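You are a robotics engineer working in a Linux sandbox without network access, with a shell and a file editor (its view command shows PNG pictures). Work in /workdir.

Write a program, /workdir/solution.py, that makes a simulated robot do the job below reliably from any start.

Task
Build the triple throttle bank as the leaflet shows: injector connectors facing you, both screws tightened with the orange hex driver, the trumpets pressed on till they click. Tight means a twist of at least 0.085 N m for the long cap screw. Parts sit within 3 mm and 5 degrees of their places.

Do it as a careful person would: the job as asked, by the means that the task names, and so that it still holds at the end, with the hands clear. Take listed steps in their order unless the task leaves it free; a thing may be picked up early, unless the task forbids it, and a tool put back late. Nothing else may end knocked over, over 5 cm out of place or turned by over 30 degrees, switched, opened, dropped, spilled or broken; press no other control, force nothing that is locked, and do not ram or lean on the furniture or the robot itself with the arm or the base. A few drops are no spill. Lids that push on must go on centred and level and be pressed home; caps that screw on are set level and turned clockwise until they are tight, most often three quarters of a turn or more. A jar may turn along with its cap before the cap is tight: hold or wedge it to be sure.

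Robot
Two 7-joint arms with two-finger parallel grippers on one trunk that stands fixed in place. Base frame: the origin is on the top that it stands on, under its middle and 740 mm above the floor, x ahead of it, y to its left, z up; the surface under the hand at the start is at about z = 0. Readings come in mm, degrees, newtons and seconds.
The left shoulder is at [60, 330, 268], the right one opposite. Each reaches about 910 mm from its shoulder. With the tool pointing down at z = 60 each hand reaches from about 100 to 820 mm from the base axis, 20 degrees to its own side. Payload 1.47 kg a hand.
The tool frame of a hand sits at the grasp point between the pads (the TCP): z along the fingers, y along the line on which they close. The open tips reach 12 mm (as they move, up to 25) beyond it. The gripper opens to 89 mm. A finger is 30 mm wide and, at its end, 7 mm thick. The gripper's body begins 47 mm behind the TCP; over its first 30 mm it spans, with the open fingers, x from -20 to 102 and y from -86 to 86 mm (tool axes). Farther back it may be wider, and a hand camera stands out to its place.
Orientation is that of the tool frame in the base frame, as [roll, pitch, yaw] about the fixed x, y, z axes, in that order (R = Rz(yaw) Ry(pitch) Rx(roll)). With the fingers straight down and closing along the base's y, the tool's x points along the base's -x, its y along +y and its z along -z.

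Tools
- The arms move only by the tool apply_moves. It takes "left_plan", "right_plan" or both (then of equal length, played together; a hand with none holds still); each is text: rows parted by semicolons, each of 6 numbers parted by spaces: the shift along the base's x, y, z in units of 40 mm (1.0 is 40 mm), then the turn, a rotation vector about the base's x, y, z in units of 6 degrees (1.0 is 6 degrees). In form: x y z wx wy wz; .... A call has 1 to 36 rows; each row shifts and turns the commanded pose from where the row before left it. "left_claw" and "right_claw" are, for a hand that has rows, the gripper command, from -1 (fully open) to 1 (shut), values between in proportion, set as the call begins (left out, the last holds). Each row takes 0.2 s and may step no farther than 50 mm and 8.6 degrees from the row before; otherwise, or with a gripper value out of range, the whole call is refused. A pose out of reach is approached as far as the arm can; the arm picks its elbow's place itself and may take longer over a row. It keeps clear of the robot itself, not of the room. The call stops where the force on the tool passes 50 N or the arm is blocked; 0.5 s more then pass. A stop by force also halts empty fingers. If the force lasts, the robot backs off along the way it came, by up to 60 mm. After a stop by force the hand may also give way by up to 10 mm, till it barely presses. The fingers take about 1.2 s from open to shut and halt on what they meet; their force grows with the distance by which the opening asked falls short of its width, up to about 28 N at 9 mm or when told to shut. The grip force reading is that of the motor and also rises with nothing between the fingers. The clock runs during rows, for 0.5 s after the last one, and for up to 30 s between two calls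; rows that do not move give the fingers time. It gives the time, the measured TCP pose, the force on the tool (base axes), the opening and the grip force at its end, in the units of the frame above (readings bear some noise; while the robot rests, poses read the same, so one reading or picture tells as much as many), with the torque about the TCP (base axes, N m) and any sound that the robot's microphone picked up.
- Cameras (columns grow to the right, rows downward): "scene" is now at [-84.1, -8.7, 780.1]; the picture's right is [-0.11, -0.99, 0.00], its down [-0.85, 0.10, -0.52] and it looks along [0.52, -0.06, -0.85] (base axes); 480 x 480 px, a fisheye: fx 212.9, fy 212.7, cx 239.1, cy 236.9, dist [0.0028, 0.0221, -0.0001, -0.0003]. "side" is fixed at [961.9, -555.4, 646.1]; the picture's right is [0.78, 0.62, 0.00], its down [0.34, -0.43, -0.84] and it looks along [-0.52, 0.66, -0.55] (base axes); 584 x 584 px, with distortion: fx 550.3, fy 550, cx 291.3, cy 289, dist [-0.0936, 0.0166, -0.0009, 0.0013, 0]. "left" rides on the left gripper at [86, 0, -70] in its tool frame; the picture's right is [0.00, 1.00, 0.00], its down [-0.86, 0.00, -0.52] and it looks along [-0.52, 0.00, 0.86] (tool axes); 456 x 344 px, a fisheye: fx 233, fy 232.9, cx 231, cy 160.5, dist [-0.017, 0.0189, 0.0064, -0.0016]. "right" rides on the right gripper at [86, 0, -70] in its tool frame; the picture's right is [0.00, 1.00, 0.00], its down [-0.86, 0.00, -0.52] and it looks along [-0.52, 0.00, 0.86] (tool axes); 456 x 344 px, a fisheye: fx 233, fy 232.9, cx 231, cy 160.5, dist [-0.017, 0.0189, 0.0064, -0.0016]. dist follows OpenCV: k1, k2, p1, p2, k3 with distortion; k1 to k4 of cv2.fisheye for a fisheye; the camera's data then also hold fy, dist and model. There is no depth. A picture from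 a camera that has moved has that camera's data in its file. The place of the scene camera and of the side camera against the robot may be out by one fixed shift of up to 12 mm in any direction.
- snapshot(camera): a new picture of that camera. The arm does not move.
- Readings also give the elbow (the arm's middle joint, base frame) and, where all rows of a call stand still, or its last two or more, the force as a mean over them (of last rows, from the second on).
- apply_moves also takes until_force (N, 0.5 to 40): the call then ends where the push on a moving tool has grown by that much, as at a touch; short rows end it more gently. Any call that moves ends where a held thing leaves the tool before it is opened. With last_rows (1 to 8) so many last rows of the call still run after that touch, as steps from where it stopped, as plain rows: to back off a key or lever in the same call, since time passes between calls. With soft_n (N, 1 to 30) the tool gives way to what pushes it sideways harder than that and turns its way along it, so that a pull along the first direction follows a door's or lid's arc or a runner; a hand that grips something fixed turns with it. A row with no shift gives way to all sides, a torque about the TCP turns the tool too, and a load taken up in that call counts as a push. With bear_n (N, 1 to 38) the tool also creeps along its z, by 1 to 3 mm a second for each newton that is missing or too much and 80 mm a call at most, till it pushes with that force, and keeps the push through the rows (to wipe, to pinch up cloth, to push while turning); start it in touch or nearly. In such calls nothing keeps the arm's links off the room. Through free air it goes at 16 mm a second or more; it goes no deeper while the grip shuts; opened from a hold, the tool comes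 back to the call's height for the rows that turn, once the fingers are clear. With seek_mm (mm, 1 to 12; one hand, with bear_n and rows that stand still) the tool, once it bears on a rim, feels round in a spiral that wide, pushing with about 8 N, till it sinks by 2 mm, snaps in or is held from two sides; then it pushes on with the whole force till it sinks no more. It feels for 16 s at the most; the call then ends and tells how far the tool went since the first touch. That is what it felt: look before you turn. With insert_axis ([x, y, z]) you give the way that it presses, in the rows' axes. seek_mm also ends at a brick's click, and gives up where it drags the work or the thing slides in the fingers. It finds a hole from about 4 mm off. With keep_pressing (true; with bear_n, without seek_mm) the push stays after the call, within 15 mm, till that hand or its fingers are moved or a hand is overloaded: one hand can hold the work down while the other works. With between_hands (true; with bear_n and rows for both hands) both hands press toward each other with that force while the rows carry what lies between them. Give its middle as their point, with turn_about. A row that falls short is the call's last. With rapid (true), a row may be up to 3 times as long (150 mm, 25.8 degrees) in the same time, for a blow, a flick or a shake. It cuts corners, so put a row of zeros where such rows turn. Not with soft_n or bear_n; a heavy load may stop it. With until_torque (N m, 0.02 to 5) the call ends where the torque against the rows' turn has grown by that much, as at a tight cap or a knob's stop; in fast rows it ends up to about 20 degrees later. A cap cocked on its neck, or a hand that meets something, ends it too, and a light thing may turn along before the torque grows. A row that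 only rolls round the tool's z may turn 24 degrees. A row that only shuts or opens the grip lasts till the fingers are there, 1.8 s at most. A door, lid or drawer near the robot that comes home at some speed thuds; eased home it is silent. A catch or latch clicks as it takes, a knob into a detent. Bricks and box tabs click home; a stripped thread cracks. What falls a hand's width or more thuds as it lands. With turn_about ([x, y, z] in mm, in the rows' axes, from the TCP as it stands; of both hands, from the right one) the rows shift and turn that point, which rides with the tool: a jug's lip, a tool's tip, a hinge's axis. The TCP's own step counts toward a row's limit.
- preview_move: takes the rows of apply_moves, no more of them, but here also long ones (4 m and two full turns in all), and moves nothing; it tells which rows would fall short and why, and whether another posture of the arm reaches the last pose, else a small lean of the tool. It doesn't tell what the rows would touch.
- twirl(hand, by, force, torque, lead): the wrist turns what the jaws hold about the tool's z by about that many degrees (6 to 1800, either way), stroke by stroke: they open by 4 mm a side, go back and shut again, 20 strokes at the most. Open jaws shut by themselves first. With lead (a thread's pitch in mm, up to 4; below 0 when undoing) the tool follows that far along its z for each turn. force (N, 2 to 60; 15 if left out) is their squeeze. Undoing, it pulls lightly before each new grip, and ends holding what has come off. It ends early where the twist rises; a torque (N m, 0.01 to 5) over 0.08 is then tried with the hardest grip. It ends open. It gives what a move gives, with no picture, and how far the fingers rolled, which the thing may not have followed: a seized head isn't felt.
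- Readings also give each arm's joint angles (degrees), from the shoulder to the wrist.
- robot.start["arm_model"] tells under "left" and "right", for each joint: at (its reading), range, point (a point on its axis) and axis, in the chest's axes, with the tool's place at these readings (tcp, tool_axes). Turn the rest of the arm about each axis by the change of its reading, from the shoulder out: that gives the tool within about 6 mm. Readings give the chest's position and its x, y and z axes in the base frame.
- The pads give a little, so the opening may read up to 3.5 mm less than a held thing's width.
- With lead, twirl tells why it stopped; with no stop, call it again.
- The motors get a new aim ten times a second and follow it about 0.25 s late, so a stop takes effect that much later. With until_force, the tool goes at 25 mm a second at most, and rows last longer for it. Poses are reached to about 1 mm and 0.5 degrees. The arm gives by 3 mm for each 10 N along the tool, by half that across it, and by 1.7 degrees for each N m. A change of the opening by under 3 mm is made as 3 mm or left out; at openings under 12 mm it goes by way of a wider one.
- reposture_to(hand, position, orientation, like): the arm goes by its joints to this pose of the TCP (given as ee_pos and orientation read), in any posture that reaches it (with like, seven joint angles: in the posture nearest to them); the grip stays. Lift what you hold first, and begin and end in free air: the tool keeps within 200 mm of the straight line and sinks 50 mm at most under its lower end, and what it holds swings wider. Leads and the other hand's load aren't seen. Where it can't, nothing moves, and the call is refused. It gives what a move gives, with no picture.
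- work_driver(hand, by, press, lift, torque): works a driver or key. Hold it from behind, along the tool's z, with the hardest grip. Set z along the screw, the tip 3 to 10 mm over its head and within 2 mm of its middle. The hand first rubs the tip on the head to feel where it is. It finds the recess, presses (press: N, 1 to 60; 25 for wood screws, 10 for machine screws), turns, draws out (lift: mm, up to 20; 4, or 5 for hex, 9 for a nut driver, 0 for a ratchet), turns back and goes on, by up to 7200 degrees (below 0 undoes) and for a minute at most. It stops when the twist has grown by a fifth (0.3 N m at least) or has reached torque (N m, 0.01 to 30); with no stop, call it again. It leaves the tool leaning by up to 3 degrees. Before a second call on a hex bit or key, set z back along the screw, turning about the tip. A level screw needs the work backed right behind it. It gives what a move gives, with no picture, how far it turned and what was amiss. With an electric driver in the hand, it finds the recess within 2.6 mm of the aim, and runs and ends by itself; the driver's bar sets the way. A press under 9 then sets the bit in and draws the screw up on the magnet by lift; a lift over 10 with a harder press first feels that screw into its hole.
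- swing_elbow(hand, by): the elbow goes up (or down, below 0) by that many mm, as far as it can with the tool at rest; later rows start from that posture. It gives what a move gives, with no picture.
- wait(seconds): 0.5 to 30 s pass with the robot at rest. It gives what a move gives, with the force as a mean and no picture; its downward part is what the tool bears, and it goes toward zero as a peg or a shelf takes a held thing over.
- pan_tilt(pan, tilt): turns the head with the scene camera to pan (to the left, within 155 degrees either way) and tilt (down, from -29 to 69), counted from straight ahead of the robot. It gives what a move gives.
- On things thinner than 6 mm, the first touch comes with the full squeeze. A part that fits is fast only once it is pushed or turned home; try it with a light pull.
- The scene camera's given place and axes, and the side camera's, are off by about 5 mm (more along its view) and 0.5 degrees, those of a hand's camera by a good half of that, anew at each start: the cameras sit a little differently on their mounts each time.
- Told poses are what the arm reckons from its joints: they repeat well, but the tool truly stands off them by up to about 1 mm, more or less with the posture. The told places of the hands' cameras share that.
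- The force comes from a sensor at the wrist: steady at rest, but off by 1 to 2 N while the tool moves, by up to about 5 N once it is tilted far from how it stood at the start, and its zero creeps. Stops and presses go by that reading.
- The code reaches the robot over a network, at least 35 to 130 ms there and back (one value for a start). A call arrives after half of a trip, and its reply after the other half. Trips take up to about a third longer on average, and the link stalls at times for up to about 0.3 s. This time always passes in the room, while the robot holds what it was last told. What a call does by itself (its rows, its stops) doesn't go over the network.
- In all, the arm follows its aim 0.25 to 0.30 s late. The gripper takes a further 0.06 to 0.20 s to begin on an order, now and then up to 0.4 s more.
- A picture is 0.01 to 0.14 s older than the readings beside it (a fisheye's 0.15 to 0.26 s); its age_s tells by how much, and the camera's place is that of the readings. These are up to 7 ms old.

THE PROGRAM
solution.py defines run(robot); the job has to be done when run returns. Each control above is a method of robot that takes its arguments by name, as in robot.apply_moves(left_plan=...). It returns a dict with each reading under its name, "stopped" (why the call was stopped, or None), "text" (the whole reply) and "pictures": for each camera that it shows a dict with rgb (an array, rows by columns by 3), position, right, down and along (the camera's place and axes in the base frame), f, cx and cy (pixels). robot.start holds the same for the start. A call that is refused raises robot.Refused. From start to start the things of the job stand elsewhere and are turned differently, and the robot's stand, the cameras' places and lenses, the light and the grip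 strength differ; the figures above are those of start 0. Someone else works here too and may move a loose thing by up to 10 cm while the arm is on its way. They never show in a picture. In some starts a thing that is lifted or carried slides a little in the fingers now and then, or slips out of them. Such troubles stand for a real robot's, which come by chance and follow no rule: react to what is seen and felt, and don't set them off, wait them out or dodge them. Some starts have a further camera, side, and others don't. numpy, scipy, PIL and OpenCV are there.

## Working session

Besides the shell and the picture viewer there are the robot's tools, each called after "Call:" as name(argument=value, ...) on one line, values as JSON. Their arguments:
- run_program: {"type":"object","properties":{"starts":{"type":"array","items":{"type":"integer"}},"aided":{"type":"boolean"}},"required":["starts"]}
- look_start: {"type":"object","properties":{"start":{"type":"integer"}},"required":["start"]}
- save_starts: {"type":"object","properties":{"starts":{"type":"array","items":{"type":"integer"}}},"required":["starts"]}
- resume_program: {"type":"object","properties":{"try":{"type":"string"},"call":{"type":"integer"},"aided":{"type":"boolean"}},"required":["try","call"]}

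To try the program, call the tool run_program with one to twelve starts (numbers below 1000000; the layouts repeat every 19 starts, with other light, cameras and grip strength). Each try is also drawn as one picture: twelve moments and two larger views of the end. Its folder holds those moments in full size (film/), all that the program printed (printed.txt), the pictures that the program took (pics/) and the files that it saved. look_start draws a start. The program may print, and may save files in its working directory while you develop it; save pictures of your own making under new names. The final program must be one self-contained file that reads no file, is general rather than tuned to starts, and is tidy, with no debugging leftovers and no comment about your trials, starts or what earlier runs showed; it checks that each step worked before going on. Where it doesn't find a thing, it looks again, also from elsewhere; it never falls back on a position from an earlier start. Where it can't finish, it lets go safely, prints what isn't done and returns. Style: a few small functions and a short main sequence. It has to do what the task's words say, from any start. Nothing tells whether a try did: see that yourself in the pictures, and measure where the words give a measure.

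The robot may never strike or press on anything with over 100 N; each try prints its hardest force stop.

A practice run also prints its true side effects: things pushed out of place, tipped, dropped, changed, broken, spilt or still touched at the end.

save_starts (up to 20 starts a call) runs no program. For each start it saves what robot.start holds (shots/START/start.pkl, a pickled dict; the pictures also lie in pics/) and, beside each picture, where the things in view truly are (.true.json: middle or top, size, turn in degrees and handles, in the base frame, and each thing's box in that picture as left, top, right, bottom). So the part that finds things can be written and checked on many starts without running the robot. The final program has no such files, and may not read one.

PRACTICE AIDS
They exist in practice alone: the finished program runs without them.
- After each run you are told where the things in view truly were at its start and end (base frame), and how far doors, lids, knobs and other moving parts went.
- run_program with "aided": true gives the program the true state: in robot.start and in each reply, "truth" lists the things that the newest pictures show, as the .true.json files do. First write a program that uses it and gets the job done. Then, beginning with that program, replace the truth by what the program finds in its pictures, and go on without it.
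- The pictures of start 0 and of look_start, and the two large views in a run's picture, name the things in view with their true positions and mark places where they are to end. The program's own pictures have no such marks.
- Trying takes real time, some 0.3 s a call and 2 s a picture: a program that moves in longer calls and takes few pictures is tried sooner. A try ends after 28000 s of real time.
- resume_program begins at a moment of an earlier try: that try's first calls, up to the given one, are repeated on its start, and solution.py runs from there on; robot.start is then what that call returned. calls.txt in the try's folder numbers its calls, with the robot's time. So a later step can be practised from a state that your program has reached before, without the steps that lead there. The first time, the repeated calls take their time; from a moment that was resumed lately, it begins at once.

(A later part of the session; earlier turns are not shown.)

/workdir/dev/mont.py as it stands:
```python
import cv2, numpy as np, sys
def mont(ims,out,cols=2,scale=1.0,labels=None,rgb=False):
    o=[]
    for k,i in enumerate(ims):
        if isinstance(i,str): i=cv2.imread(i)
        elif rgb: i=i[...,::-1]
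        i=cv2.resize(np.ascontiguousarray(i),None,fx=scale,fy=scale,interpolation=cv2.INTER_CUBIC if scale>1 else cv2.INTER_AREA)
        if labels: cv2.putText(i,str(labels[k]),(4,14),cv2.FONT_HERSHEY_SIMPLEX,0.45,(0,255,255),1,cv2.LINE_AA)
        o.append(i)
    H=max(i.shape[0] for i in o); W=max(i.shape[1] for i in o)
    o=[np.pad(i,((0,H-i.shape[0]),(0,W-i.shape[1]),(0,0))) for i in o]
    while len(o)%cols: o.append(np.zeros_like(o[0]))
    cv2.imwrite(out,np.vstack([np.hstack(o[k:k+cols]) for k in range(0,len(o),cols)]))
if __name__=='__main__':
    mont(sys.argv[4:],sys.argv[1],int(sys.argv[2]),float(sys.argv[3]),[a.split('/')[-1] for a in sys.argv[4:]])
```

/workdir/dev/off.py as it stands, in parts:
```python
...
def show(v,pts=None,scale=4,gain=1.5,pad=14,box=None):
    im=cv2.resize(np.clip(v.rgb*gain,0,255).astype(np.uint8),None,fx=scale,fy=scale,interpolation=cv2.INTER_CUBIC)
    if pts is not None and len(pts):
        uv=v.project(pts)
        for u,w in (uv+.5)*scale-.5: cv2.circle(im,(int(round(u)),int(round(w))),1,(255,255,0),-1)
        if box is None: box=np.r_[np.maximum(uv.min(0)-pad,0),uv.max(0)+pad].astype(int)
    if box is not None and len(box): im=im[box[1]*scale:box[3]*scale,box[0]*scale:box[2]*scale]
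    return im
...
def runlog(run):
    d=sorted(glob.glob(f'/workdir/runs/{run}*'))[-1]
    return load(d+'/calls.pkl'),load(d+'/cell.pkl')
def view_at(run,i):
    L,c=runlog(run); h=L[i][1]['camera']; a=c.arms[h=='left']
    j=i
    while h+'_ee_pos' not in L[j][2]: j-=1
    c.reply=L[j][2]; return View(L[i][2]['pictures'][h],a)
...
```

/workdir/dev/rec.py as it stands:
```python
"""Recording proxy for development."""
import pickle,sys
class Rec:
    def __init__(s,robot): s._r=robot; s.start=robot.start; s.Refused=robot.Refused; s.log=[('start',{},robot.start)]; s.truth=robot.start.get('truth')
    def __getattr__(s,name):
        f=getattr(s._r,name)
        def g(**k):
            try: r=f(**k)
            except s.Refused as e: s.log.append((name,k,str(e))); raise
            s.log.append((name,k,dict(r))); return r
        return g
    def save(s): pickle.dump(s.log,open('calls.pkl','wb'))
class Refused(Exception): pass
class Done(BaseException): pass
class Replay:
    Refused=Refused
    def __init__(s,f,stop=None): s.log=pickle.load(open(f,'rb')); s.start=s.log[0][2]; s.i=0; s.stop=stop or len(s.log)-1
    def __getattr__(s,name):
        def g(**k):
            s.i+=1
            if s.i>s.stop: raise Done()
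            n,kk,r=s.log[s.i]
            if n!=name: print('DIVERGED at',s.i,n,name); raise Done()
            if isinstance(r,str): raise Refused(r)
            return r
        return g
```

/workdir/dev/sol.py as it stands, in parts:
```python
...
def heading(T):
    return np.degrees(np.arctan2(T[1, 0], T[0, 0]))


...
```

```bash
cd /workdir && cat src/h_steps.py dev/spy.py dev/off.py dev/tr.sh dev/lay.py dev/build.py
```

```text
# ---------------------------------------------------------------- mounting

def check_hold(arm, view):
    """Makes sure that the held part is still in the fingers."""
    fit_part([view], arm.carried, (2, 0.5, 2, 0, 3, 0), axes=view.tool, reach=5)
    if abs(arm.width - arm.held.kind.grip.width) > 3:
        name, arm.held = arm.held.kind.name, None
        raise Trouble(f"the {name} slipped out of the fingers")


def body_seen(arm, view):
    """The body's pose as the arm sees it in its present posture."""
    for part in arm.cell.built + ([arm.carried] if arm.held else []):
        view.clear &= ~view.draw([*part.kind.solids, *part.kind.extra], part.pose)
    body, share = fit_body([view], arm.body, (1.5, 1.5, 0, 0, 0, 0.3), reach=4)
    return body if share > 0.3 else arm.body


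def offer(arm, home, depth):
    """Holds the part over its place on the body; gives the tool pose that would bring it home."""
    kind = arm.held.kind
    yaws = [0] if kind in (INJECTOR, RAIL) else ANY_YAW
    tools = [arm.body @ home @ pose(rz=yaw) @ inv(arm.held.pose) for yaw in yaws]
    tool = roomiest(arm, [(abs(heading(T)) / 30, T) for T in tools], kind.grip.width + RELEASE_GAP)
    if tool is None:
        raise Trouble(f"there is no room to mount the {kind.name}")
    arm.travel(raised(tool, depth + 40))
    arm.settle(raised(tool, depth + 10))
    view = arm.look()
    check_hold(arm, view)
    return body_seen(arm, view) @ inv(arm.body) @ tool


def feel_in(arm, tool, depth, spare, force=6):
    """Lowers the held part, trying round about, till it sinks to within spare of the tool pose."""
    for shift in PECKS:
        arm.settle(raised(pose(*shift) @ tool, depth + 2.5))
        arm.lower(depth + 4, force, 1.5)
        if arm.tool[2, 3] - tool[2, 3] < spare:
            return
        arm.rise(tool[2, 3] + depth + 2.5 - arm.tool[2, 3], 5)
    raise Trouble(f"the {arm.held.kind.name} does not go in")


def press(arm, top, force):
    """Presses with the finger tips on a part whose top is at a height; gives their height then."""
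    reach = reach_of_tips(arm.width)
    arm.lower(arm.tool[2, 3] - reach - top + force / 2 + 6, force, 1.5)
    return arm.tool[2, 3] - reach


def confirm(arm, kind, home):
    """Looks whether a part sits in its place, and notes it as built."""
    part = Part(kind, arm.body @ home)
    seen = fit_part([arm.look()], part, (0.7, 0.7, 3, 0, 0, 0 if kind.round else 5), reach=5)
    arm.cell.add(part)


def fit_loosely(cell, kind, home, depth):
    arm = fetch(cell, kind)
    feel_in(arm, offer(arm, home, depth), depth, 2)
    let_go(arm, 40)
    confirm(arm, kind, home)


def fit_seal(cell, at):
    arm, home = fetch(cell, SEAL), pose(*at, 45)
    feel_in(arm, offer(arm, home, 4), 4, 9, 4)
    let_go(arm, 14)
    arm.grip(0)
    for force in (22, 30, 38):
        press(arm, 57, force)
        arm.rise(8)
        top = press(arm, 57, 4)
        arm.rise(8)
        if top < 57.5:
            break
    arm.rise(32)
    confirm(arm, SEAL, home)


def fit_injector(cell, at):
    fit_loosely(cell, INJECTOR, pose(*at, 35), 22)


def fit_spacer(cell, at):
    fit_loosely(cell, SPACER, pose(*at, 60), 6)


def fit_rail(cell, at):
    fit_loosely(cell, RAIL, pose(*at, 90), 13)


def fit_screw(cell, at):
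    fit_loosely(cell, SCREW, pose(*at, 56.5), 38.5)


def twist(arm):
    """Turns the driver on by small steps till the wrist feels the wanted twist; gives the twist."""
    arm.rise(-2)
    for _ in range(8):
        arm.move(arm.tool @ pose(rz=3))
        felt = arm.read("wrist_torque")[2]
        if felt > TWIST:
            break
    arm.move(arm.tool @ pose(rz=-2))
    return felt


TWIST = 0.17


def tighten(cell, at):
    arm = next((a for a in cell.arms if a.held), None) or fetch(cell, DRIVER)
    arm.settle(raised(offer(arm, pose(*at, 107.5), 0), 4))
    for _ in range(8):
        stopped = cell.call("work_driver", hand=arm.name, by=3600, press=10, lift=5, torque=TWIST - 0.03)
        tip = place(arm.carried.pose)
        if stopped:
            break
        upright = down(0, 0, 0, heading(arm.tool))
        arm.move(pose(*(tip - place(upright @ arm.held.pose))) @ upright)
    tight = stopped and tip[2] < 100 and twist(arm) > TWIST
    arm.rise(15, 3)
    arm.rise(35)
    if not tight:
        raise Trouble(f"the screw is not tight ({stopped})")


def return_driver(cell, stand):
    arm = next(a for a in cell.arms if a.held)
    tool = cell.stand @ inv(arm.held.pose)
    arm.travel(raised(tool, 80))
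    check_hold(arm, arm.look())
    feel_in(arm, tool, 50, 2)
    cell.parts.append(let_go(arm, 90))
    cell.update_obstacles()


def face_connector(cell, at):
    """Looks which way an injector's connector points, and sets it straight between the fingers."""
    arm = cell.arm_for(pose(y=1))
    home = arm.body @ pose(*at, 35)
    pinch = home @ down(29, 0, 38 + reach_of_tips(13.5))
    arm.grip(26)
    arm.travel(raised(pinch, 60))
    for attempt in range(3):
        view = arm.look()
        body = body_seen(arm, arm.look())
        seen = fit_part([view], Part(INJECTOR, body @ pose(*at, 35)), (0.7, 0.7, 0.3, 0, 0, 9), reach=5)
        if abs(heading(inv(body) @ seen.pose)) < 2 and attempt:
            return
        arm.settle(raised(body @ inv(arm.body) @ pinch, 25))
        arm.settle(body @ inv(arm.body) @ pinch)
        arm.grip(10)
        arm.grip(26)
        arm.rise(60)


def fit_trumpet(cell, at):
    arm, home = fetch(cell, TRUMPET), pose(*at, 75)
    feel_in(arm, offer(arm, home, 8.5), 8.5, 3.5)
    arm.lower(14, 22, 1)
    clicked = "snap" in str(cell.reply.get("heard"))
    let_go(arm, 30)
    for force in (24, 30, 36, 40):
        if clicked:
            break
        arm.grip(44)
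        press(arm, 122, force)
        clicked = "snap" in str(cell.reply.get("heard"))
        arm.rise(12)
    confirm(arm, TRUMPET, home)
    if not clicked:
        raise Trouble("the trumpet did not click")


STEPS = [(fit_seal, SEATS), (fit_injector, SEATS), (fit_spacer, POSTS), (fit_rail, [(0, 0)]),
         (fit_screw, POSTS), (tighten, POSTS), (return_driver, [None]), (face_connector, SEATS),
         (fit_trumpet, BORES)]


def run(robot):
    cell = Cell(robot)
    cell.survey()
    for step, places in STEPS:
        for at in places:
            step(cell, at)
    for arm in cell.arms:
        arm.park()
"""Debug tracing by monkeypatching."""
import sol, numpy as np, functools, traceback, pickle
from sol import *
from rec import Rec
np.set_printoptions(precision=1,suppress=True,linewidth=170)
LOG=open('trace.txt','w'); DEPTH=[0]; CELL_=[None]
def P(*a): print('  '*DEPTH[0]+' '.join(str(x) for x in a),file=LOG,flush=True)
def fmt(v):
    if isinstance(v,sol.Part): return f'{v.kind.name}{fmt(v.pose)} s{v.score:.2f}'
    if isinstance(v,np.ndarray) and v.shape==(4,4):
        tilt=np.degrees(np.arccos(min(1,abs(v[2,2]))))
        return f'[{v[0,3]:.1f} {v[1,3]:.1f} {v[2,3]:.1f} h{heading(v):.1f}'+(f' t{tilt:.1f}]' if tilt>0.3 else ']')
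    if isinstance(v,(sol.Arm,sol.Kind)): return v.name
    if isinstance(v,(sol.Cell,sol.View)): return ''
    if isinstance(v,(tuple,list)): return '('+' '.join(fmt(x) for x in v)+')'
    if isinstance(v,float): return f'{v:.2f}'
    return str(v)
def trace(owner,name,nest=True):
    f=getattr(owner,name)
    @functools.wraps(f)
    def g(*a,**k):
        if nest: P('>',name,*[fmt(x) for x in a]); DEPTH[0]+=1
        try: r=f(*a,**k)
        except Trouble as e: P('!',name,e); raise
        finally:
            if nest: DEPTH[0]-=1
        if nest:
            if r is not None: P('<',name,fmt(r))
        else: P('=',name,*[fmt(x) for x in a[:2]],'->',fmt(r))
        return r
    setattr(owner,name,g)
SKIP=('left','right','chest','head','text','truth','pictures','clock','arm_model','stops so far','stopped in')
def install(robot,names=()):
    rec=Rec(robot); old=sol.Cell.call
    def call(s,control,**k):
        CELL_[0]=s
        try: r=old(s,control,**k)
        except Trouble as e: P('REFUSED',control,k,e); raise
        if control=='wait': return r
        h=k.get('hand') or ('left' if 'left_plan' in k else 'right'); a=s.arms[h=='left']; R=s.reply
        extra={x:v for x,v in R.items() if not x.startswith(SKIP) and v is not None}
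        opt={x:v for x,v in k.items() if not x.endswith('plan') and x not in('hand','position','orientation','like')}
        P(f'#{len(rec.log)-1} {R["clock"]:.0f}s',control[:5],h[0],fmt(a.tool),'F',a.read('contact_force'),'w',a.width,opt or '',extra or '')
        return r
    sol.Cell.call=call
    oldlook=sol.Arm.look
    def look(s):
        v=oldlook(s); T=rec.log[-1][2].get('truth') or []
        near=[t for t in T if np.hypot(*(np.array(t['centre'][:2])-place(s.tool)[:2]))<45]
        if s.held:
            k=s.held.kind; C=s.carried.pose; mid=apply(C,{'injector':(7,0,34),'rail':(11,11.5,16)}.get(k.name,(0,0,k.height/2)))
            c=[t for t in T if t['name'].endswith(k.name)]
            if c:
                t=min(c,key=lambda t:norm(t['centre']-mid))
                P(f'#{len(rec.log)-1} HELD',k.name,'err(tool)',(t['centre']-mid)@s.tool[:3,:3],'tilt',t['tilt'],'dyaw',round(wrap(t['yaw']-90-heading(C))) if not k.round else '','w',s.width)
                return v
        near=[t for t in near if np.hypot(*(np.array(t['centre'][:2])-place(s.tool)[:2]))<30]
        P(f'#{len(rec.log)-1} look',*[f"TRUE {t['name'].split()[-1]} {t['centre']} y{t['yaw']} t{t['tilt']}" for t in near])
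        return v
    sol.Arm.look=look
    for n in ('fit_part','fit_body'): trace(sol,n,False)
    for n in ('fetch','sight','close_in','take','set_aside','offer','feel_in','press','let_go','confirm','twist','face_connector',*names):
        if hasattr(sol,n): trace(sol,n)
    if hasattr(sol,'STEPS'): sol.STEPS[:]=[(getattr(sol,f.__name__),*r) for f,*r in sol.STEPS]
    return rec
def guarded(rec,fn):
    try: fn(rec)
    except Exception: P(traceback.format_exc()); print(traceback.format_exc()[-200:])
    finally:
        rec.save()
        c=CELL_[0]
        if c:
            c.robot=None; pickle.dump(c,open('cell.pkl','wb'))
def resumed(robot,run):
    import glob
    c=pickle.load(open(sorted(glob.glob(f'/workdir/runs/{run}*'))[-1]+'/cell.pkl','rb'))
    c.robot=robot; c.reply=robot.start
    K={k.name:k for k in vars(sol).values() if isinstance(k,sol.Kind)}
    fix=lambda p: p and p._replace(kind=K[p.kind.name])
    c.parts=[fix(p) for p in c.parts]; c.built=[fix(p) for p in c.built]
    for a in c.arms: a.held=fix(a.held)
    c.update_obstacles(); return c
import sys,pickle; sys.path.insert(0,'/workdir/dev')
import build
from sol import *
from mont import mont
from lay import things
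np.set_printoptions(precision=2,suppress=True,linewidth=170)
def load(f): return pickle.load(open(f,'rb'))
class FakeArm:
    def __init__(s): s.lens_fix=np.eye(4)
def views(f):
    arms={'left':FakeArm(),'right':FakeArm()}; out=[]
    for d in load(f):
        h=d['cam']
        if h not in arms: continue
        a=arms[h]; a.tool=pose(*d[h+'_pos']); a.tool[:3,:3]=d[h+'_R']; a.width=d[h+'_w']
        v=View(d,a); v.tag=d['tag']; v.hand=h; out.append(v)
    return out
def show(v,pts=None,scale=4,gain=1.5,pad=14,box=None):
    im=cv2.resize(np.clip(v.rgb*gain,0,255).astype(np.uint8),None,fx=scale,fy=scale,interpolation=cv2.INTER_CUBIC)
    if pts is not None and len(pts):
        uv=v.project(pts)
        for u,w in (uv+.5)*scale-.5: cv2.circle(im,(int(round(u)),int(round(w))),1,(255,255,0),-1)
        if box is None: box=np.r_[np.maximum(uv.min(0)-pad,0),uv.max(0)+pad].astype(int)
    if box is not None and len(box): im=im[box[1]*scale:box[3]*scale,box[0]*scale:box[2]*scale]
    return im
from rec import Replay,Done
import sol
def replay(run,fn=None,stop=None):
    r=Replay(f'/workdir/runs/{run}/calls.pkl',stop); V=[]; c=Cell(r); old=Arm.look
    def look(s):
        v=old(s); v.i=r.i; v.hand=s.name; V.append(v); return v
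    Arm.look=look
    try: (fn or Cell.survey)(c)
    except Done: pass
    finally: Arm.look=old
    return c,V
def closeups(f):
    out={}
    for name,p,h,tool,pic,fix in load(f):
        a=FakeArm(); a.lens_fix=fix; a.tool=tool; a.width=88.7
        out.setdefault(name,(p,[]))[1].append(View(pic,a))
    return out
import glob,functools
@functools.lru_cache(4)
def runlog(run):
    d=sorted(glob.glob(f'/workdir/runs/{run}*'))[-1]
    return load(d+'/calls.pkl'),load(d+'/cell.pkl')
def view_at(run,i):
    L,c=runlog(run); h=L[i][1]['camera']; a=c.arms[h=='left']
    j=i
    while h+'_ee_pos' not in L[j][2]: j-=1
    c.reply=L[j][2]; return View(L[i][2]['pictures'][h],a)
def truth_at(run,i,name,near=None):
    L,c=runlog(run); v=view_at(run,i); near=place(v.tool)[:2] if near is None else near
    return min([t for t in L[i][2]['truth'] if name in t['name']],key=lambda t:norm(np.array(t['centre'][:2])-near))
def overlay(v,p,scale=5,**k): return show(v,apply(p.pose,p.kind.edges(v,p.pose).mean(1)),scale,**k)
#!/bin/bash
# usage: tr.sh [run] pattern-from nlines
d=$(ls -d /workdir/runs/${1}* | tail -1); sed -n "/$2/,\$p" $d/trace.txt | head -${3:-80} | sed "s/{'until_force': \([0-9]*\)}/uf\1/; s/{'[a-z]*_claw': \(.\{3,4\}\)[0-9]*}/claw\1/; s/'stopped': .stopped in row [0-9]* ([a-z]* hand): the force on the tool changed by as much.*tool got./TOUCH/; s/ apply / /; s/^ *//" | cut -c1-${4:-190}
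import json,glob,numpy as np
def things(s):
    out=[]
    for f in glob.glob(f'/workdir/shots/{s}/pics/*.true.json'):
        T=json.load(open(f)); T=T if isinstance(T,list) else T.get('things',T)
        for t in T:
            if not any(o['name']==t['name'] and np.allclose(o['centre'],t['centre'],atol=2) for o in out): out.append(t)
    return out
if __name__=='__main__':
  for s in range(19):
    T=things(s); L=[t for t in T if 'leaflet' in t['name']][0]
    a=np.radians(L['yaw']-90); n=np.array([np.cos(a),np.sin(a)]); u=np.array([-n[1],n[0]])
    o=[]
    for t in T:
        if t is L: continue
        p=np.array(t['centre'][:2]); d=p-L['centre'][:2]
        r=min(np.hypot(p[0]-60,abs(p[1])-330),999)
        if r<270 or (d@n<200 and abs(d@u)<290): o.append(f"{t['name'].split()[-1]}{p.astype(int).tolist()} r{r:.0f} n{d@n:.0f} u{d@u:.0f}")
    print(s,len(T),'; '.join(o))
import glob
open('/workdir/dev/sol.py','w').write(''.join(open(f).read() for f in sorted(glob.glob('/workdir/src/*.py'))).rstrip()+'\n')
```

View /workdir/start0/pics/000_scene.png

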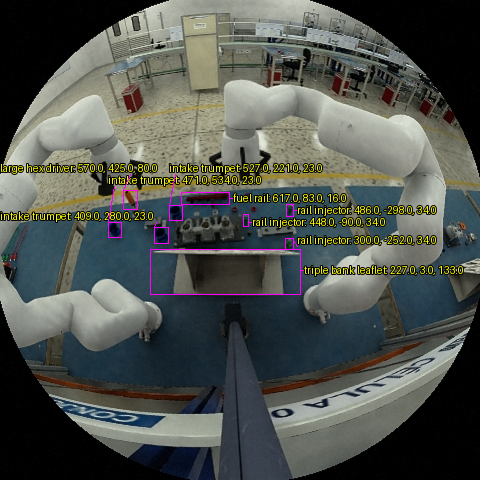

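View /workdir/start0/pics/000_side.png

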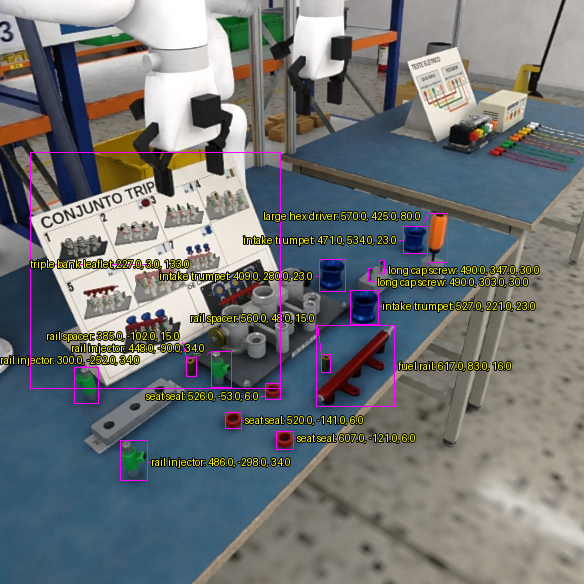

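```bash
cd /workdir && ls my | tail -60; ls runs | tail; ls runs/024_start0
```

```text
a.png
b.png
c.png
c003.pkl
leaf.png
m0.png
m1.png
m10.png
m15.png
m2.png
m3.png
018_start4
019_start4
020_start4
021_start4
022_start4
023_start4
024_start0
024_start1
024_start10
024_start3
calls.pkl
calls.txt
cell.pkl
film
film.png
pics
printed.txt
solution.py
trace.txt
```

View /workdir/my/leaf.png

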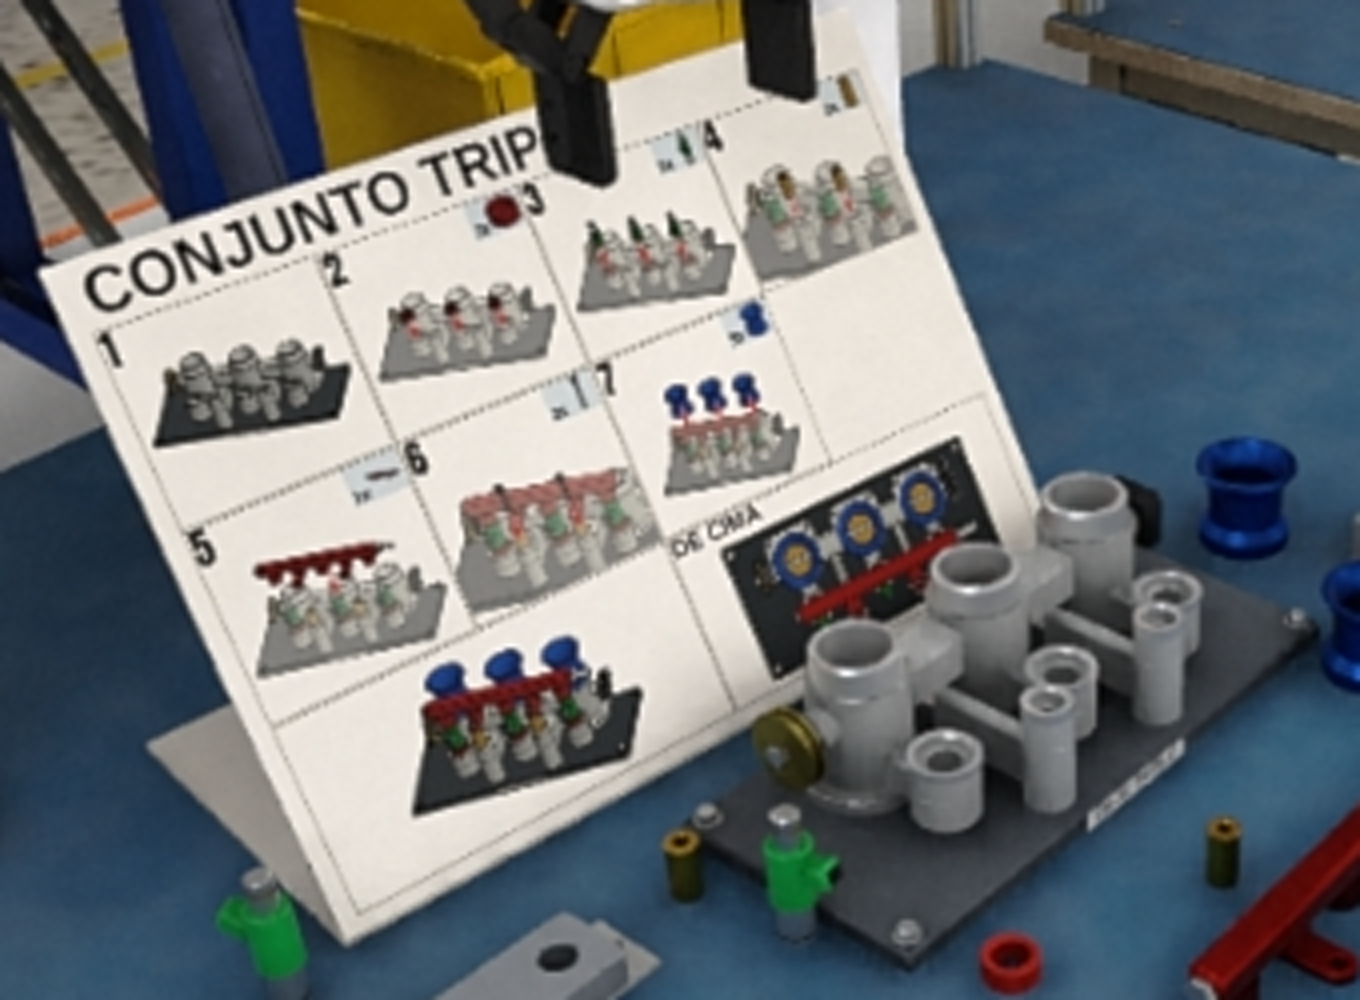

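```bash
cd /workdir && tail -32 runs/024_start0/trace.txt | cut -c1-420
```

```text
  #585 885s apply l [474.3 115.3 242.0 h1.1] F [-0.3 -0.3 -0.2] w 26.8 {'until_force': 8} 
  #587 HELD driver err(tool) [ 0.7 -1.1 -1.1] tilt 1 dyaw -29 w 26.8
  = fit_part () driver[474.6 114.9 117.4 h-0.2] s0.91 -> driver[473.8 115.2 117.1 h-0.2] s0.94
  = fit_body () [449.2 74.5 -0.0 h-0.1] -> ([449.3 74.9 -0.0 h-0.0] 0.69)
< offer [474.5 115.3 232.0 h1.3]
#588 887s apply l [474.4 115.6 236.1 h1.1] F [-0.5 -0.6  0.2] w 26.8 {'until_force': 8} 
#589 938s work_ l [483.8 118.8 212.8 h20.9 t2.7] F [-0.5 -0.4 -0.4] w 26.8 {'by': 3600, 'press': 10, 'lift': 5, 'torque': 0.14} {'stopped': 'the bit has slid off the head', 'turned': 303.0}
> twist left
  #590 939s apply l [483.6 118.7 211.1 h20.9 t2.7] F [-0.2 -0.3 -0.5] w 26.8  
  #591 940s apply l [483.9 118.7 210.7 h18.0 t2.7] F [-0.6 -0.3  0. ] w 26.8  
  #592 940s apply l [483.7 118.8 210.7 h15.1 t2.7] F [-0.7 -0.6 -0.2] w 26.8  
  #593 941s apply l [483.9 118.7 210.8 h11.8 t2.7] F [-0.7 -0.6 -0.3] w 26.8  
  #594 942s apply l [483.8 118.7 210.3 h9.0 t2.7] F [-0.5 -0.4 -0.1] w 26.8  
  #595 943s apply l [483.9 119.0 211.3 h6.0 t2.7] F [-0.4 -0.4 -0.3] w 26.8  
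  #596 944s apply l [483.9 118.7 210.9 h3.1 t2.7] F [-0.6 -0.4 -0.1] w 26.8  
  #597 945s apply l [483.9 118.7 211.2 h-0.1 t2.7] F [-0.6 -0.4  0.2] w 26.8  
  #598 946s apply l [483.8 119.1 211.3 h-3.0 t2.6] F [-0.7 -0.4 -0.4] w 26.8  
  #599 947s apply l [483.9 119.0 211.1 h-1.1 t2.6] F [-0.4 -0.6 -0.3] w 26.8  
< twist 0.02
#600 948s apply l [483.8 118.9 225.7 h-1.2 t2.6] F [-0.6  0.  -0.1] w 26.8  
#601 950s apply l [483.6 119.1 261.0 h-1.2 t2.6] F [-0.3 -0.2 -0.5] w 26.8  
Traceback (most recent call last):
  File "/workdir/dev/spy.py", line 67, in guarded
    try: fn(rec)
         ~~^^^^^
  File "/workdir/dev/sol.py", line 1142, in run
    step(cell, at)
    ~~~~^^^^^^^^^^
  File "/workdir/dev/sol.py", line 1081, in tighten
    raise Trouble(f"the screw is not tight ({stopped})")
sol.Trouble: the screw is not tight (the bit has slid off the head)
```

```bash
cd /workdir && dev/tr.sh 024_start0 "fetch  driver" 75 230; python3 - <<'E'
import sys; sys.path.insert(0,'dev')
from off import *
L,c=runlog('024_start0')
for i,(n,k,r) in enumerate(L):
    if n=='work_driver': print(i,k,r['text'][:900].split('\n')[0:3],'\n')
print([ (t['name'],t['centre'],t['yaw'],t['tilt']) for t in L[587][2]['truth'] if 'screw' in t['name'] or 'rail' in t['name'] or 'driver' in t['name']])
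E
```

```text
> fetch  driver
> sight left driver[569.2 424.5 4.0 h44.0] s0.53
#535 651s repos l [568.3 423.1 305.4 h44.0] F [-0.3 -0.3  0.7] w 19.2  
#537 look TRUE driver [570.0, 425.0, 80.0] y90.0 t0
= fit_part () driver[569.2 424.3 4.0 h35.0] s0.54 -> driver[569.2 424.6 4.0 h34.2] s1.00
< sight driver[569.2 424.6 4.0 h34.2] s1.00
> close_in left driver[569.2 424.6 4.0 h34.2] s1.00
#538 655s l [568.4 424.5 305.2 h44.0] F [-0.3 -0.2  0.6] w 43.1 claw0.03 
#539 656s repos l [568.2 424.0 204.4 h34.3] F [-0.5 -0.3  0.8] w 43.1  
#541 look TRUE driver [570.0, 425.0, 80.0] y90.0 t0
= fit_part () driver[569.2 424.6 4.0 h34.2] s1.00 -> driver[569.2 424.6 4.0 h30.4] s0.99
#542 658s l [568.7 424.6 189.6 h30.4] F [-0.2 -0.1  0.6] w 43.1 uf8 
#543 659s l [570.1 425.8 190.2 h30.4] F [-0.1 -0.2  0.7] w 43.1 uf8 
#544 660s l [569.1 424.3 189.9 h30.4] F [-0.2 -0.2  0.3] w 43.1 uf8 
#546 look TRUE driver [570.0, 425.0, 80.0] y90.0 t0
= fit_part () driver[569.2 424.6 4.0 h30.4] s0.99 -> driver[569.1 424.3 4.0 h30.1] s0.98
< close_in driver[569.1 424.3 4.0 h30.1] s0.98
> take left driver[569.1 424.3 4.0 h30.1] s0.98
#547 665s l [569.5 424.5 128.5 h30.4] F [-0.4 -0.2  0.7] w 43.1 uf8 
#548 666s l [569.4 424.4 128.5 h30.4] F [-0.4 -0.4  0.4] w 26.8 claw1.0 
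#550 look TRUE driver [570.0, 425.0, 80.0] y90.0 t0
= fit_part () driver[569.1 424.3 4.0 h30.1] s0.98 -> driver[569.5 424.0 4.0 h29.1] s0.91
#551 669s l [568.7 424.3 138.4 h30.4] F [-0.5 -0.6 -0.2] w 26.8  
#552 670s l [569.8 424.4 209.4 h30.4] F [-0.2 -0.2 -0.4] w 26.8  
< take True
< fetch left
> offer left [25.0 -40.0 107.5 h0.0] 0
#553 673s repos l [474.3 35.7 271.7 h1.3] F [-0.4 -0.4 -0.1] w 26.8  
#554 676s l [474.0 34.2 241.8 h1.2] F [-0.2 -0.1 -0.1] w 26.8 uf8 
#555 676s l [474.1 34.2 241.8 h1.2] F [-0.1  0.1 -0.2] w 26.8 uf8 
#556 677s l [474.2 35.4 241.5 h1.2] F [-0.3 -0.1 -0.2] w 26.8 uf8 
#557 678s l [474.2 35.4 241.5 h1.2] F [-0.4 -0.1 -0.1] w 26.8 uf8 
#558 679s l [474.2 34.0 242.3 h1.2] F [-0.3 -0.3 -0.1] w 26.8 uf8 
#560 HELD driver err(tool) [ 0.9 -0.4 -0.6] tilt 0 dyaw -29 w 26.8
= fit_part () driver[474.1 33.5 117.9 h-0.1] s0.91 -> driver[474.6 33.4 117.6 h-0.1 t0.4] s1.00
= fit_body () [449.2 74.5 -0.0 h-0.1] -> ([449.1 74.7 -0.0 h-0.0] 0.68)
< offer [474.3 35.1 232.0 h1.3]
#561 681s l [474.4 35.8 236.2 h1.3] F [-0.2 -0.4 -0.3] w 26.8 uf8 
#562 682s l [473.8 34.8 235.2 h1.2] F [-0.4 -0.5  0. ] w 26.8 uf8 
#563 683s l [474.0 34.6 236.0 h1.2] F [-0.3 -0.3 -0.1] w 26.8 uf8 
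#564 684s l [473.9 34.6 235.9 h1.2] F [-0.3 -0.3  0. ] w 26.8 uf8 
#565 685s l [474.0 35.9 235.8 h1.3] F [-0.3 -0.4 -0.1] w 26.8 uf8 
#566 750s work_ l [472.2 35.5 235.0 h177.0] F [-0.4 -0.5 -0.3] w 26.8 {'by': 3600, 'press': 10, 'lift': 5, 'torque': 0.14} {'turned': 381.0}
#567 751s l [472.4 36.5 235.8 h177.1] F [-0.4 -0.5 -0.3] w 26.8  
#568 802s work_ l [472.3 35.6 230.1 h-173.9] F [-0.4 -0.5 -0.4] w 26.8 {'by': 3600, 'press': 10, 'lift': 5, 'torque': 0.14} {'turned': 786.0}
#569 803s l [472.5 35.6 230.2 h-173.9] F [-0.4 -0.6 -0.3] w 26.8  
#570 851s work_ l [472.7 35.0 227.9 h-164.4 t0.7] F [-0.3 -0.4 -0.2] w 26.8 {'by': 3600, 'press': 10, 'lift': 5, 'torque': 0.14} {'turned': 728.0}
#571 852s l [471.9 35.1 229.2 h-164.4] F [-0.4  0.  -0.3] w 26.8  
#572 869s work_ l [473.9 34.7 222.3 h-73.4 t0.9] F [-0.2 -0.3  1.2] w 26.8 {'by': 3600, 'press': 10, 'lift': 5, 'torque': 0.14} {'stopped': 'the twist has grown', 'turned': 83.0}
> twist left
#573 870s l [474.1 34.7 222.2 h-73.5 t0.9] F [-0.9  0.4  3.8] w 26.8  
#574 871s l [474.5 34.3 222.3 h-76.6 t0.8] F [-1.4  0.3  4. ] w 26.8  
#575 872s l [474.6 34.2 222.4 h-79.3 t0.7] F [-1.6  0.2  3.7] w 26.8  
#576 873s l [474.8 34.3 222.4 h-82.0 t0.9] F [-2.   0.4  3.8] w 26.8  
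#577 874s l [474.8 34.3 222.4 h-80.8 t0.9] F [-1.3  0.   3.3] w 26.8  
< twist 0.23
#578 876s l [474.5 35.0 235.1 h-80.8 t0.8] F [-0.6 -0.3 -0.5] w 26.8  
#579 877s l [474.5 34.8 270.3 h-80.8 t0.8] F [-0.4 -0.3 -0.5] w 26.8  
> offer left [25.0 40.0 107.5 h0.0] 0
#580 879s repos l [473.5 114.7 272.1 h1.2] F [-0.2 -0.3 -0.1] w 26.8  
#581 881s l [474.4 114.5 241.3 h1.1] F [-0.4 -0.5 -0.2] w 26.8 uf8 
#582 882s l [474.2 114.4 242.1 h1.1] F [-0.5 -0.1 -0.1] w 26.8 uf8 
#583 883s l [474.2 114.4 242.1 h1.1] F [-0.3  0.  -0.1] w 26.8 uf8 
#584 884s l [474.4 115.5 241.9 h1.1] F [-0.3 -0.4 -0.2] w 26.8 uf8 
#585 885s l [474.3 115.3 242.0 h1.1] F [-0.3 -0.3 -0.2] w 26.8 uf8 
#587 HELD driver err(tool) [ 0.7 -1.1 -1.1] tilt 1 dyaw -29 w 26.8
= fit_part () driver[474.6 114.9 117.4 h-0.2] s0.91 -> driver[473.8 115.2 117.1 h-0.2] s0.94
= fit_body () [449.2 74.5 -0.0 h-0.1] -> ([449.3 74.9 -0.0 h-0.0] 0.69)
< offer [474.5 115.3 232.0 h1.3]
#588 887s l [474.4 115.6 236.1 h1.1] F [-0.5 -0.6  0.2] w 26.8 uf8 
#589 938s work_ l [483.8 118.8 212.8 h20.9 t2.7] F [-0.5 -0.4 -0.4] w 26.8 {'by': 3600, 'press': 10, 'lift': 5, 'torque': 0.14} {'stopped': 'the bit has slid off the head', 'turned': 303.0}
> twist left
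#590 939s l [483.6 118.7 211.1 h20.9 t2.7] F [-0.2 -0.3 -0.5] w 26.8  
#591 940s l [483.9 118.7 210.7 h18.0 t2.7] F [-0.6 -0.3  0. ] w 26.8  
#592 940s l [483.7 118.8 210.7 h15.1 t2.7] F [-0.7 -0.6 -0.2] w 26.8  
566 {'hand': 'left', 'by': 3600, 'press': 10, 'lift': 5, 'torque': 0.14} ['clock: 750.0', 'left_ee_pos: [472.9, 35.8, 235.6]', 'left_orientation: [179.8, 0.1, 177.0]'] 

568 {'hand': 'left', 'by': 3600, 'press': 10, 'lift': 5, 'torque': 0.14} ['clock: 802.2', 'left_ee_pos: [473.0, 35.9, 230.7]', 'left_orientation: [179.8, -0.1, -173.9]'] 

570 {'hand': 'left', 'by': 3600, 'press': 10, 'lift': 5, 'torque': 0.14} ['clock: 851.2', 'left_ee_pos: [473.4, 35.3, 228.5]', 'left_orientation: [179.9, -0.7, -164.4]'] 

572 {'hand': 'left', 'by': 3600, 'press': 10, 'lift': 5, 'torque': 0.14} ['clock: 869.2', 'left_ee_pos: [474.6, 35.0, 222.9]', 'left_orientation: [-179.9, -0.9, -73.4]'] 

589 {'hand': 'left', 'by': 3600, 'press': 10, 'lift': 5, 'torque': 0.14} ['clock: 937.9', 'left_ee_pos: [484.5, 119.1, 213.4]', 'left_orientation: [179.5, -2.7, 20.9]'] 

[('rail injector', [457.0, 75.0, 70.0], 92.0, 1), ('rail injector', [457.0, -5.0, 69.0], 91.0, 0), ('rail injector', [457.0, 155.0, 69.0], 87.0, 0), ('rail spacer', [475.0, 35.0, 75.0], -14.0, 0), ('rail spacer', [475.0, 115.0, 75.0], -155.0, 0), ('fuel rail', [462.0, 87.0, 106.0], 90.0, 0), ('long cap screw', [475.0, 115.0, 82.0], 90.0, 0), ('long cap screw', [475.0, 35.0, 76.0], 74.0, 0), ('large hex driver', [475.0, 116.0, 194.0], 61.0, 1)]
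```

```bash
cd /workdir && cat dev/mont.py | head -20; python3 - <<'E'
import sys; sys.path.insert(0,'dev')
from off import *
L,c=runlog('024_start0')
ims=[]
for i in (550,560,587):
    v=view_at('024_start0',i)
    ims.append(show(v,None,4,box=(180,40,280,260),gain=1.6))
cv2.imwrite('my/a.png',cv2.cvtColor(np.hstack(ims),cv2.COLOR_RGB2BGR))
print(L[589][2]['text'][-900:])
print(L[566][2]['text'][-500:])
E
```

```text
import cv2, numpy as np, sys
def mont(ims,out,cols=2,scale=1.0,labels=None,rgb=False):
    o=[]
    for k,i in enumerate(ims):
        if isinstance(i,str): i=cv2.imread(i)
        elif rgb: i=i[...,::-1]
        i=cv2.resize(np.ascontiguousarray(i),None,fx=scale,fy=scale,interpolation=cv2.INTER_CUBIC if scale>1 else cv2.INTER_AREA)
        if labels: cv2.putText(i,str(labels[k]),(4,14),cv2.FONT_HERSHEY_SIMPLEX,0.45,(0,255,255),1,cv2.LINE_AA)
        o.append(i)
    H=max(i.shape[0] for i in o); W=max(i.shape[1] for i in o)
    o=[np.pad(i,((0,H-i.shape[0]),(0,W-i.shape[1]),(0,0))) for i in o]
    while len(o)%cols: o.append(np.zeros_like(o[0]))
    cv2.imwrite(out,np.vstack([np.hstack(o[k:k+cols]) for k in range(0,len(o),cols)]))
if __name__=='__main__':
    mont(sys.argv[4:],sys.argv[1],int(sys.argv[2]),float(sys.argv[3]),[a.split('/')[-1] for a in sys.argv[4:]])
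clock: 937.9
left_ee_pos: [484.5, 119.1, 213.4]
left_orientation: [179.5, -2.7, 20.9]
left_contact_force: [-0.5, -0.4, -0.4]
left_wrist_torque: [0.06, -0.1, 0.02]
left_width: 26.8
left_grip_force: 28.0
left_joint angles: [28.3, 0.1, -1.2, 119.8, -1.9, 57.9, 48.9]
left_elbow: [107.0, 305.9, 561.0]
right_ee_pos: [420.5, -469.8, 320.7]
right_orientation: [179.9, -0.1, 0.1]
right_contact_force: [0.5, 0.2, 0.5]
right_wrist_torque: [-0.04, 0.07, 0.0]
right_width: 23.9
right_grip_force: 0.1
right_joint angles: [29.0, -25.2, -40.6, 119.5, -16.4, 80.5, -6.1]
right_elbow: [-0.9, -402.9, 550.1]
chest position: [0.1, -0.0, 268.1]
chest axes: [[1.0, 0.0, 0.0], [0.0, 1.0, 0.0], [0.0, 0.0, 1.0]]
head pan, tilt: [-6.6, 58.5]
stops so far: 1, the hardest at 50 N
turned: 303.0
stopped: the bit has slid off the head
_elbow: [134.9, 286.0, 553.1]
right_ee_pos: [420.5, -469.8, 320.7]
right_orientation: [179.9, -0.1, 0.1]
right_contact_force: [0.0, 0.6, 0.2]
right_wrist_torque: [-0.11, 0.0, 0.0]
right_width: 23.9
right_grip_force: 0.0
right_joint angles: [29.2, -25.3, -40.7, 119.5, -16.5, 80.5, -6.0]
right_elbow: [-1.0, -404.2, 549.9]
chest position: [0.1, -0.0, 268.1]
chest axes: [[1.0, 0.0, 0.0], [0.0, 1.0, 0.0], [0.0, 0.0, 1.0]]
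head pan, tilt: [-6.6, 58.5]
stops so far: 1, the hardest at 50 N
turned: 381.0
```

View /workdir/my/a.png

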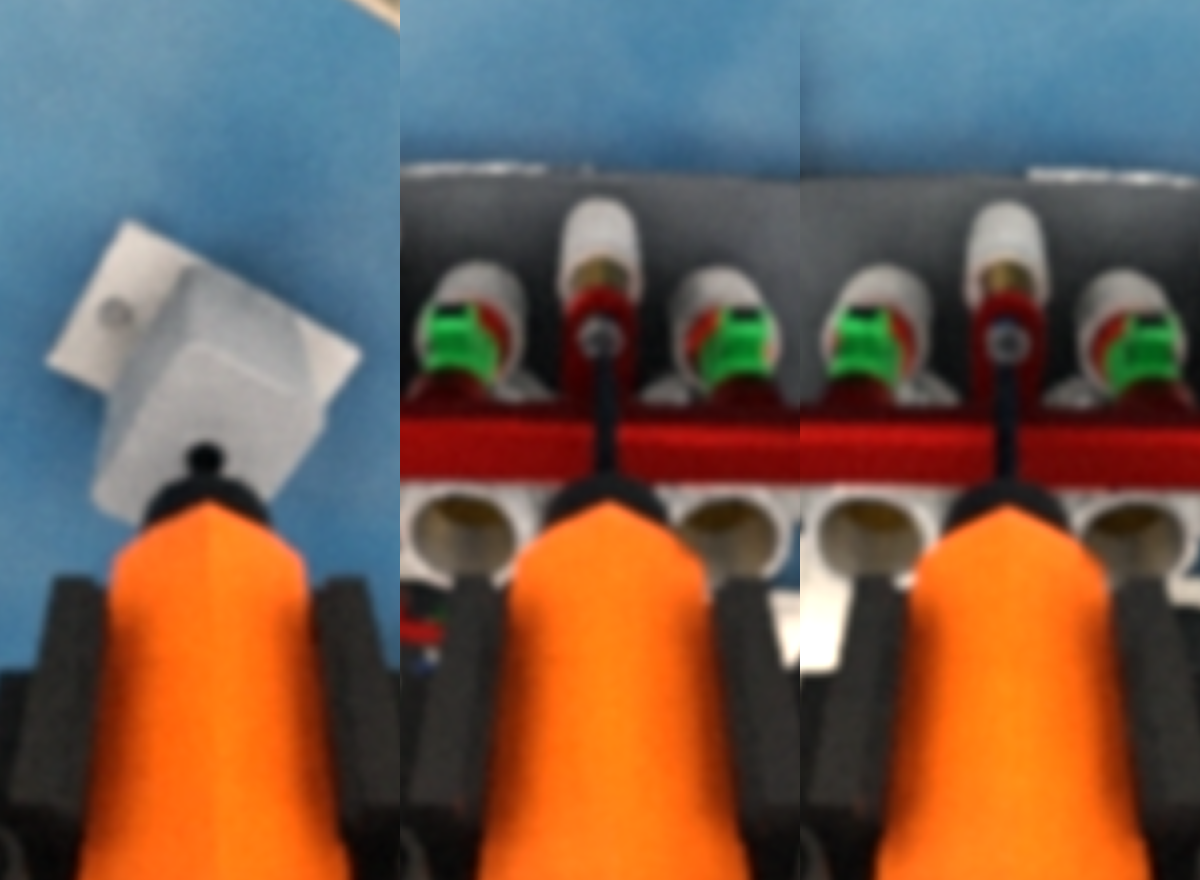

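```bash
cd /workdir && grep -n "50 N\|passed\|blocked" runs/024_start0/trace.txt | cut -c1-300; python3 - <<'E'
import sys; sys.path.insert(0,'dev')
from off import *
for run in ('024_start0','024_start10'):
    L,c=runlog(run)
    for i,(n,k,r) in enumerate(L):
        if 'stops so far' in r: print(run,i,n,r['stops so far']); break
last=None
for i,(n,k,r) in enumerate(L):
    for t in r.get('truth') or []:
        if 'leaflet' in t['name'] and (t['centre'],t['yaw'])!=last: last=(t['centre'],t['yaw']); print(i,last)
print(c.leaflet, heading(c.leaflet))
E
grep -v "uf8\|until_force': 8" runs/024_start10/trace.txt | tail -64 | cut -c1-200
```

```text
260:  #210 255s apply r [451.8 156.5 77.3 h0.2] F [0.8 0.4 2.5] w 0.0 {'until_force': 22} {'stopped': 'stopped in row 17 (right hand): the force on the tool passed its limit at 50 N (the readings are from after the stop); the commanded pose is now the measured one'}
024_start0 210 apply_moves 1, the hardest at 50 N
024_start10 148 apply_moves 1, the hardest at 50 N
0 ([232.0, 81.0, 133.0], 91.0)
265 ([229.0, 82.0, 133.0], 90.0)
268 ([225.0, 84.0, 133.0], 89.0)
270 ([225.0, 85.0, 133.0], 89.0)
280 ([219.0, 89.0, 133.0], 88.0)
[[  1.    -0.02   0.   234.  ]
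 [  0.02   1.     0.    84.  ]
 [  0.     0.     1.     0.  ]
 [  0.     0.     0.     1.  ]] 1.0
    #263 333s repos r [420.4 -330.1 149.8 h-0.2 t0.4] F [ 0.  -0.8 -0.3] w 27.6  
    #264 335s repos r [245.1 -185.0 150.1 h4.3] F [ 0.2 -0.9 -0.2] w 27.6  
    #265 336s repos r [246.3 -185.9 123.3 h4.1] F [ 1.1 -1.1  0.7] w 27.6  
    #267 look TRUE injector [249.0, -178.0, 34.0] y154.0 t0
    = fit_part () injector[245.6 -185.9 0.0 h64.3] s0.82 -> injector[245.7 -184.5 -0.0 h60.7] s0.87
    #274 look TRUE injector [249.0, -178.0, 34.0] y154.0 t0
    = fit_part () injector[245.7 -184.5 -0.0 h60.7] s0.87 -> injector[245.6 -184.9 0.0 h60.9] s0.83
  < close_in injector[245.6 -184.9 0.0 h60.9] s0.83
  > take right injector[245.6 -184.9 0.0 h60.9] s0.83
    #285 353s apply r [246.1 -185.4 79.6 h0.8] F [ 0.3 -1.1  0. ] w 12.0 {'right_claw': 1.0} 
    #287 look TRUE injector [249.0, -178.0, 34.0] y154.0 t1
    = fit_part () injector[245.6 -184.9 0.0 h60.9] s0.83 -> injector[245.8 -185.0 -0.0 h61.6] s0.76
    #288 355s apply r [245.6 -185.0 89.4 h0.8] F [ 0.2 -0.9 -1. ] w 12.0  
    #289 357s apply r [245.6 -184.9 160.3 h0.8] F [ 0.2 -1.2 -0.7] w 12.0  
  < take True
< fetch right
> offer right [0.0 0.0 35.0 h0.0] 22
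  #290 358s repos r [245.3 -184.6 200.1 h0.8] F [ 0.2 -0.8 -0.6] w 12.0  
  #291 360s repos r [449.9 -25.6 199.8 h-60.9] F [ 0.2 -1.4 -0.6] w 12.0  
  #292 361s repos r [449.9 -26.0 176.8 h-60.9] F [ 0.3 -1.2 -0.2] w 12.0  
  #297 HELD injector err(tool) [-1.  -0.5 -0. ] tilt 1 dyaw 3 w 12.0
  = fit_part () injector[450.0 -26.2 67.0 h0.0] s0.76 -> injector[449.9 -26.5 67.0 h0.0] s0.77
  = fit_body () [450.1 -25.8 0.0 h-0.1] -> ([449.9 -25.7 0.0 h-0.1] 0.93)
< offer [449.7 -26.1 114.6 h-60.9]
> feel_in right [449.7 -26.1 114.6 h-60.9] 22 2
  #303 374s apply r [449.8 -25.8 114.4 h-60.9] F [ 0.3 -1.   0.4] w 12.0 {'until_force': 6} 
> let_go right 40
  #304 375s apply r [449.8 -25.8 114.3 h-60.9] F [ 0.2 -1.   0.1] w 20.8 {'right_claw': 0.5280898876404494} 
  #305 377s apply r [448.7 -26.2 154.2 h-60.8] F [ 0.2 -1.1 -0.3] w 20.8  
< let_go injector[449.9 -25.5 34.8 h-0.1] s0.76
> confirm right injector [0.0 0.0 35.0 h0.0]
  #307 look TRUE seal [450.0, -25.0, 51.0] y-85.0 t0 TRUE injector [457.0, -24.0, 69.0] y93.0 t0
  = fit_part () injector[450.1 -25.8 35.0 h-0.1] s1.00 -> injector[450.4 -25.6 35.4 h0.4] s0.85
> fetch  injector
  > sight right injector[304.4 -310.5 -0.0 h-144.0] s0.43
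    ! sight the right hand has no free way to [ 304. -310.  223.]
  ! fetch the right hand has no free way to [ 304. -310.  223.]
Traceback (most recent call last):
  File "/workdir/dev/spy.py", line 67, in guarded
    try: fn(rec)
         ~~^^^^^
  File "/workdir/dev/sol.py", line 1142, in run
    step(cell, at)
    ~~~~^^^^^^^^^^
  File "/workdir/dev/sol.py", line 1037, in fit_injector
    fit_loosely(cell, INJECTOR, pose(*at, 35), 22)
    ~~~~~~~~~~~^^^^^^^^^^^^^^^^^^^^^^^^^^^^^^^^^^^
  File "/workdir/dev/sol.py", line 1014, in fit_loosely
    arm = fetch(cell, kind)
  File "/workdir/dev/spy.py", line 23, in g
    try: r=f(*a,**k)
           ~^^^^^^^^
  File "/workdir/dev/sol.py", line 946, in fetch
    part = sight(arm, part)
  File "/workdir/dev/spy.py", line 23, in g
    try: r=f(*a,**k)
           ~^^^^^^^^
  File "/workdir/dev/sol.py", line 869, in sight
    arm.travel(above(tool, part, part.kind.height + 130))
    ~~~~~~~~~~^^^^^^^^^^^^^^^^^^^^^^^^^^^^^^^^^^^^^^^^^^^
  File "/workdir/dev/sol.py", line 565, in travel
    raise Trouble(f"the {self.name} hand has no free way to {place(goal).round()}")
sol.Trouble: the right hand has no free way to [ 304. -310.  223.]
```

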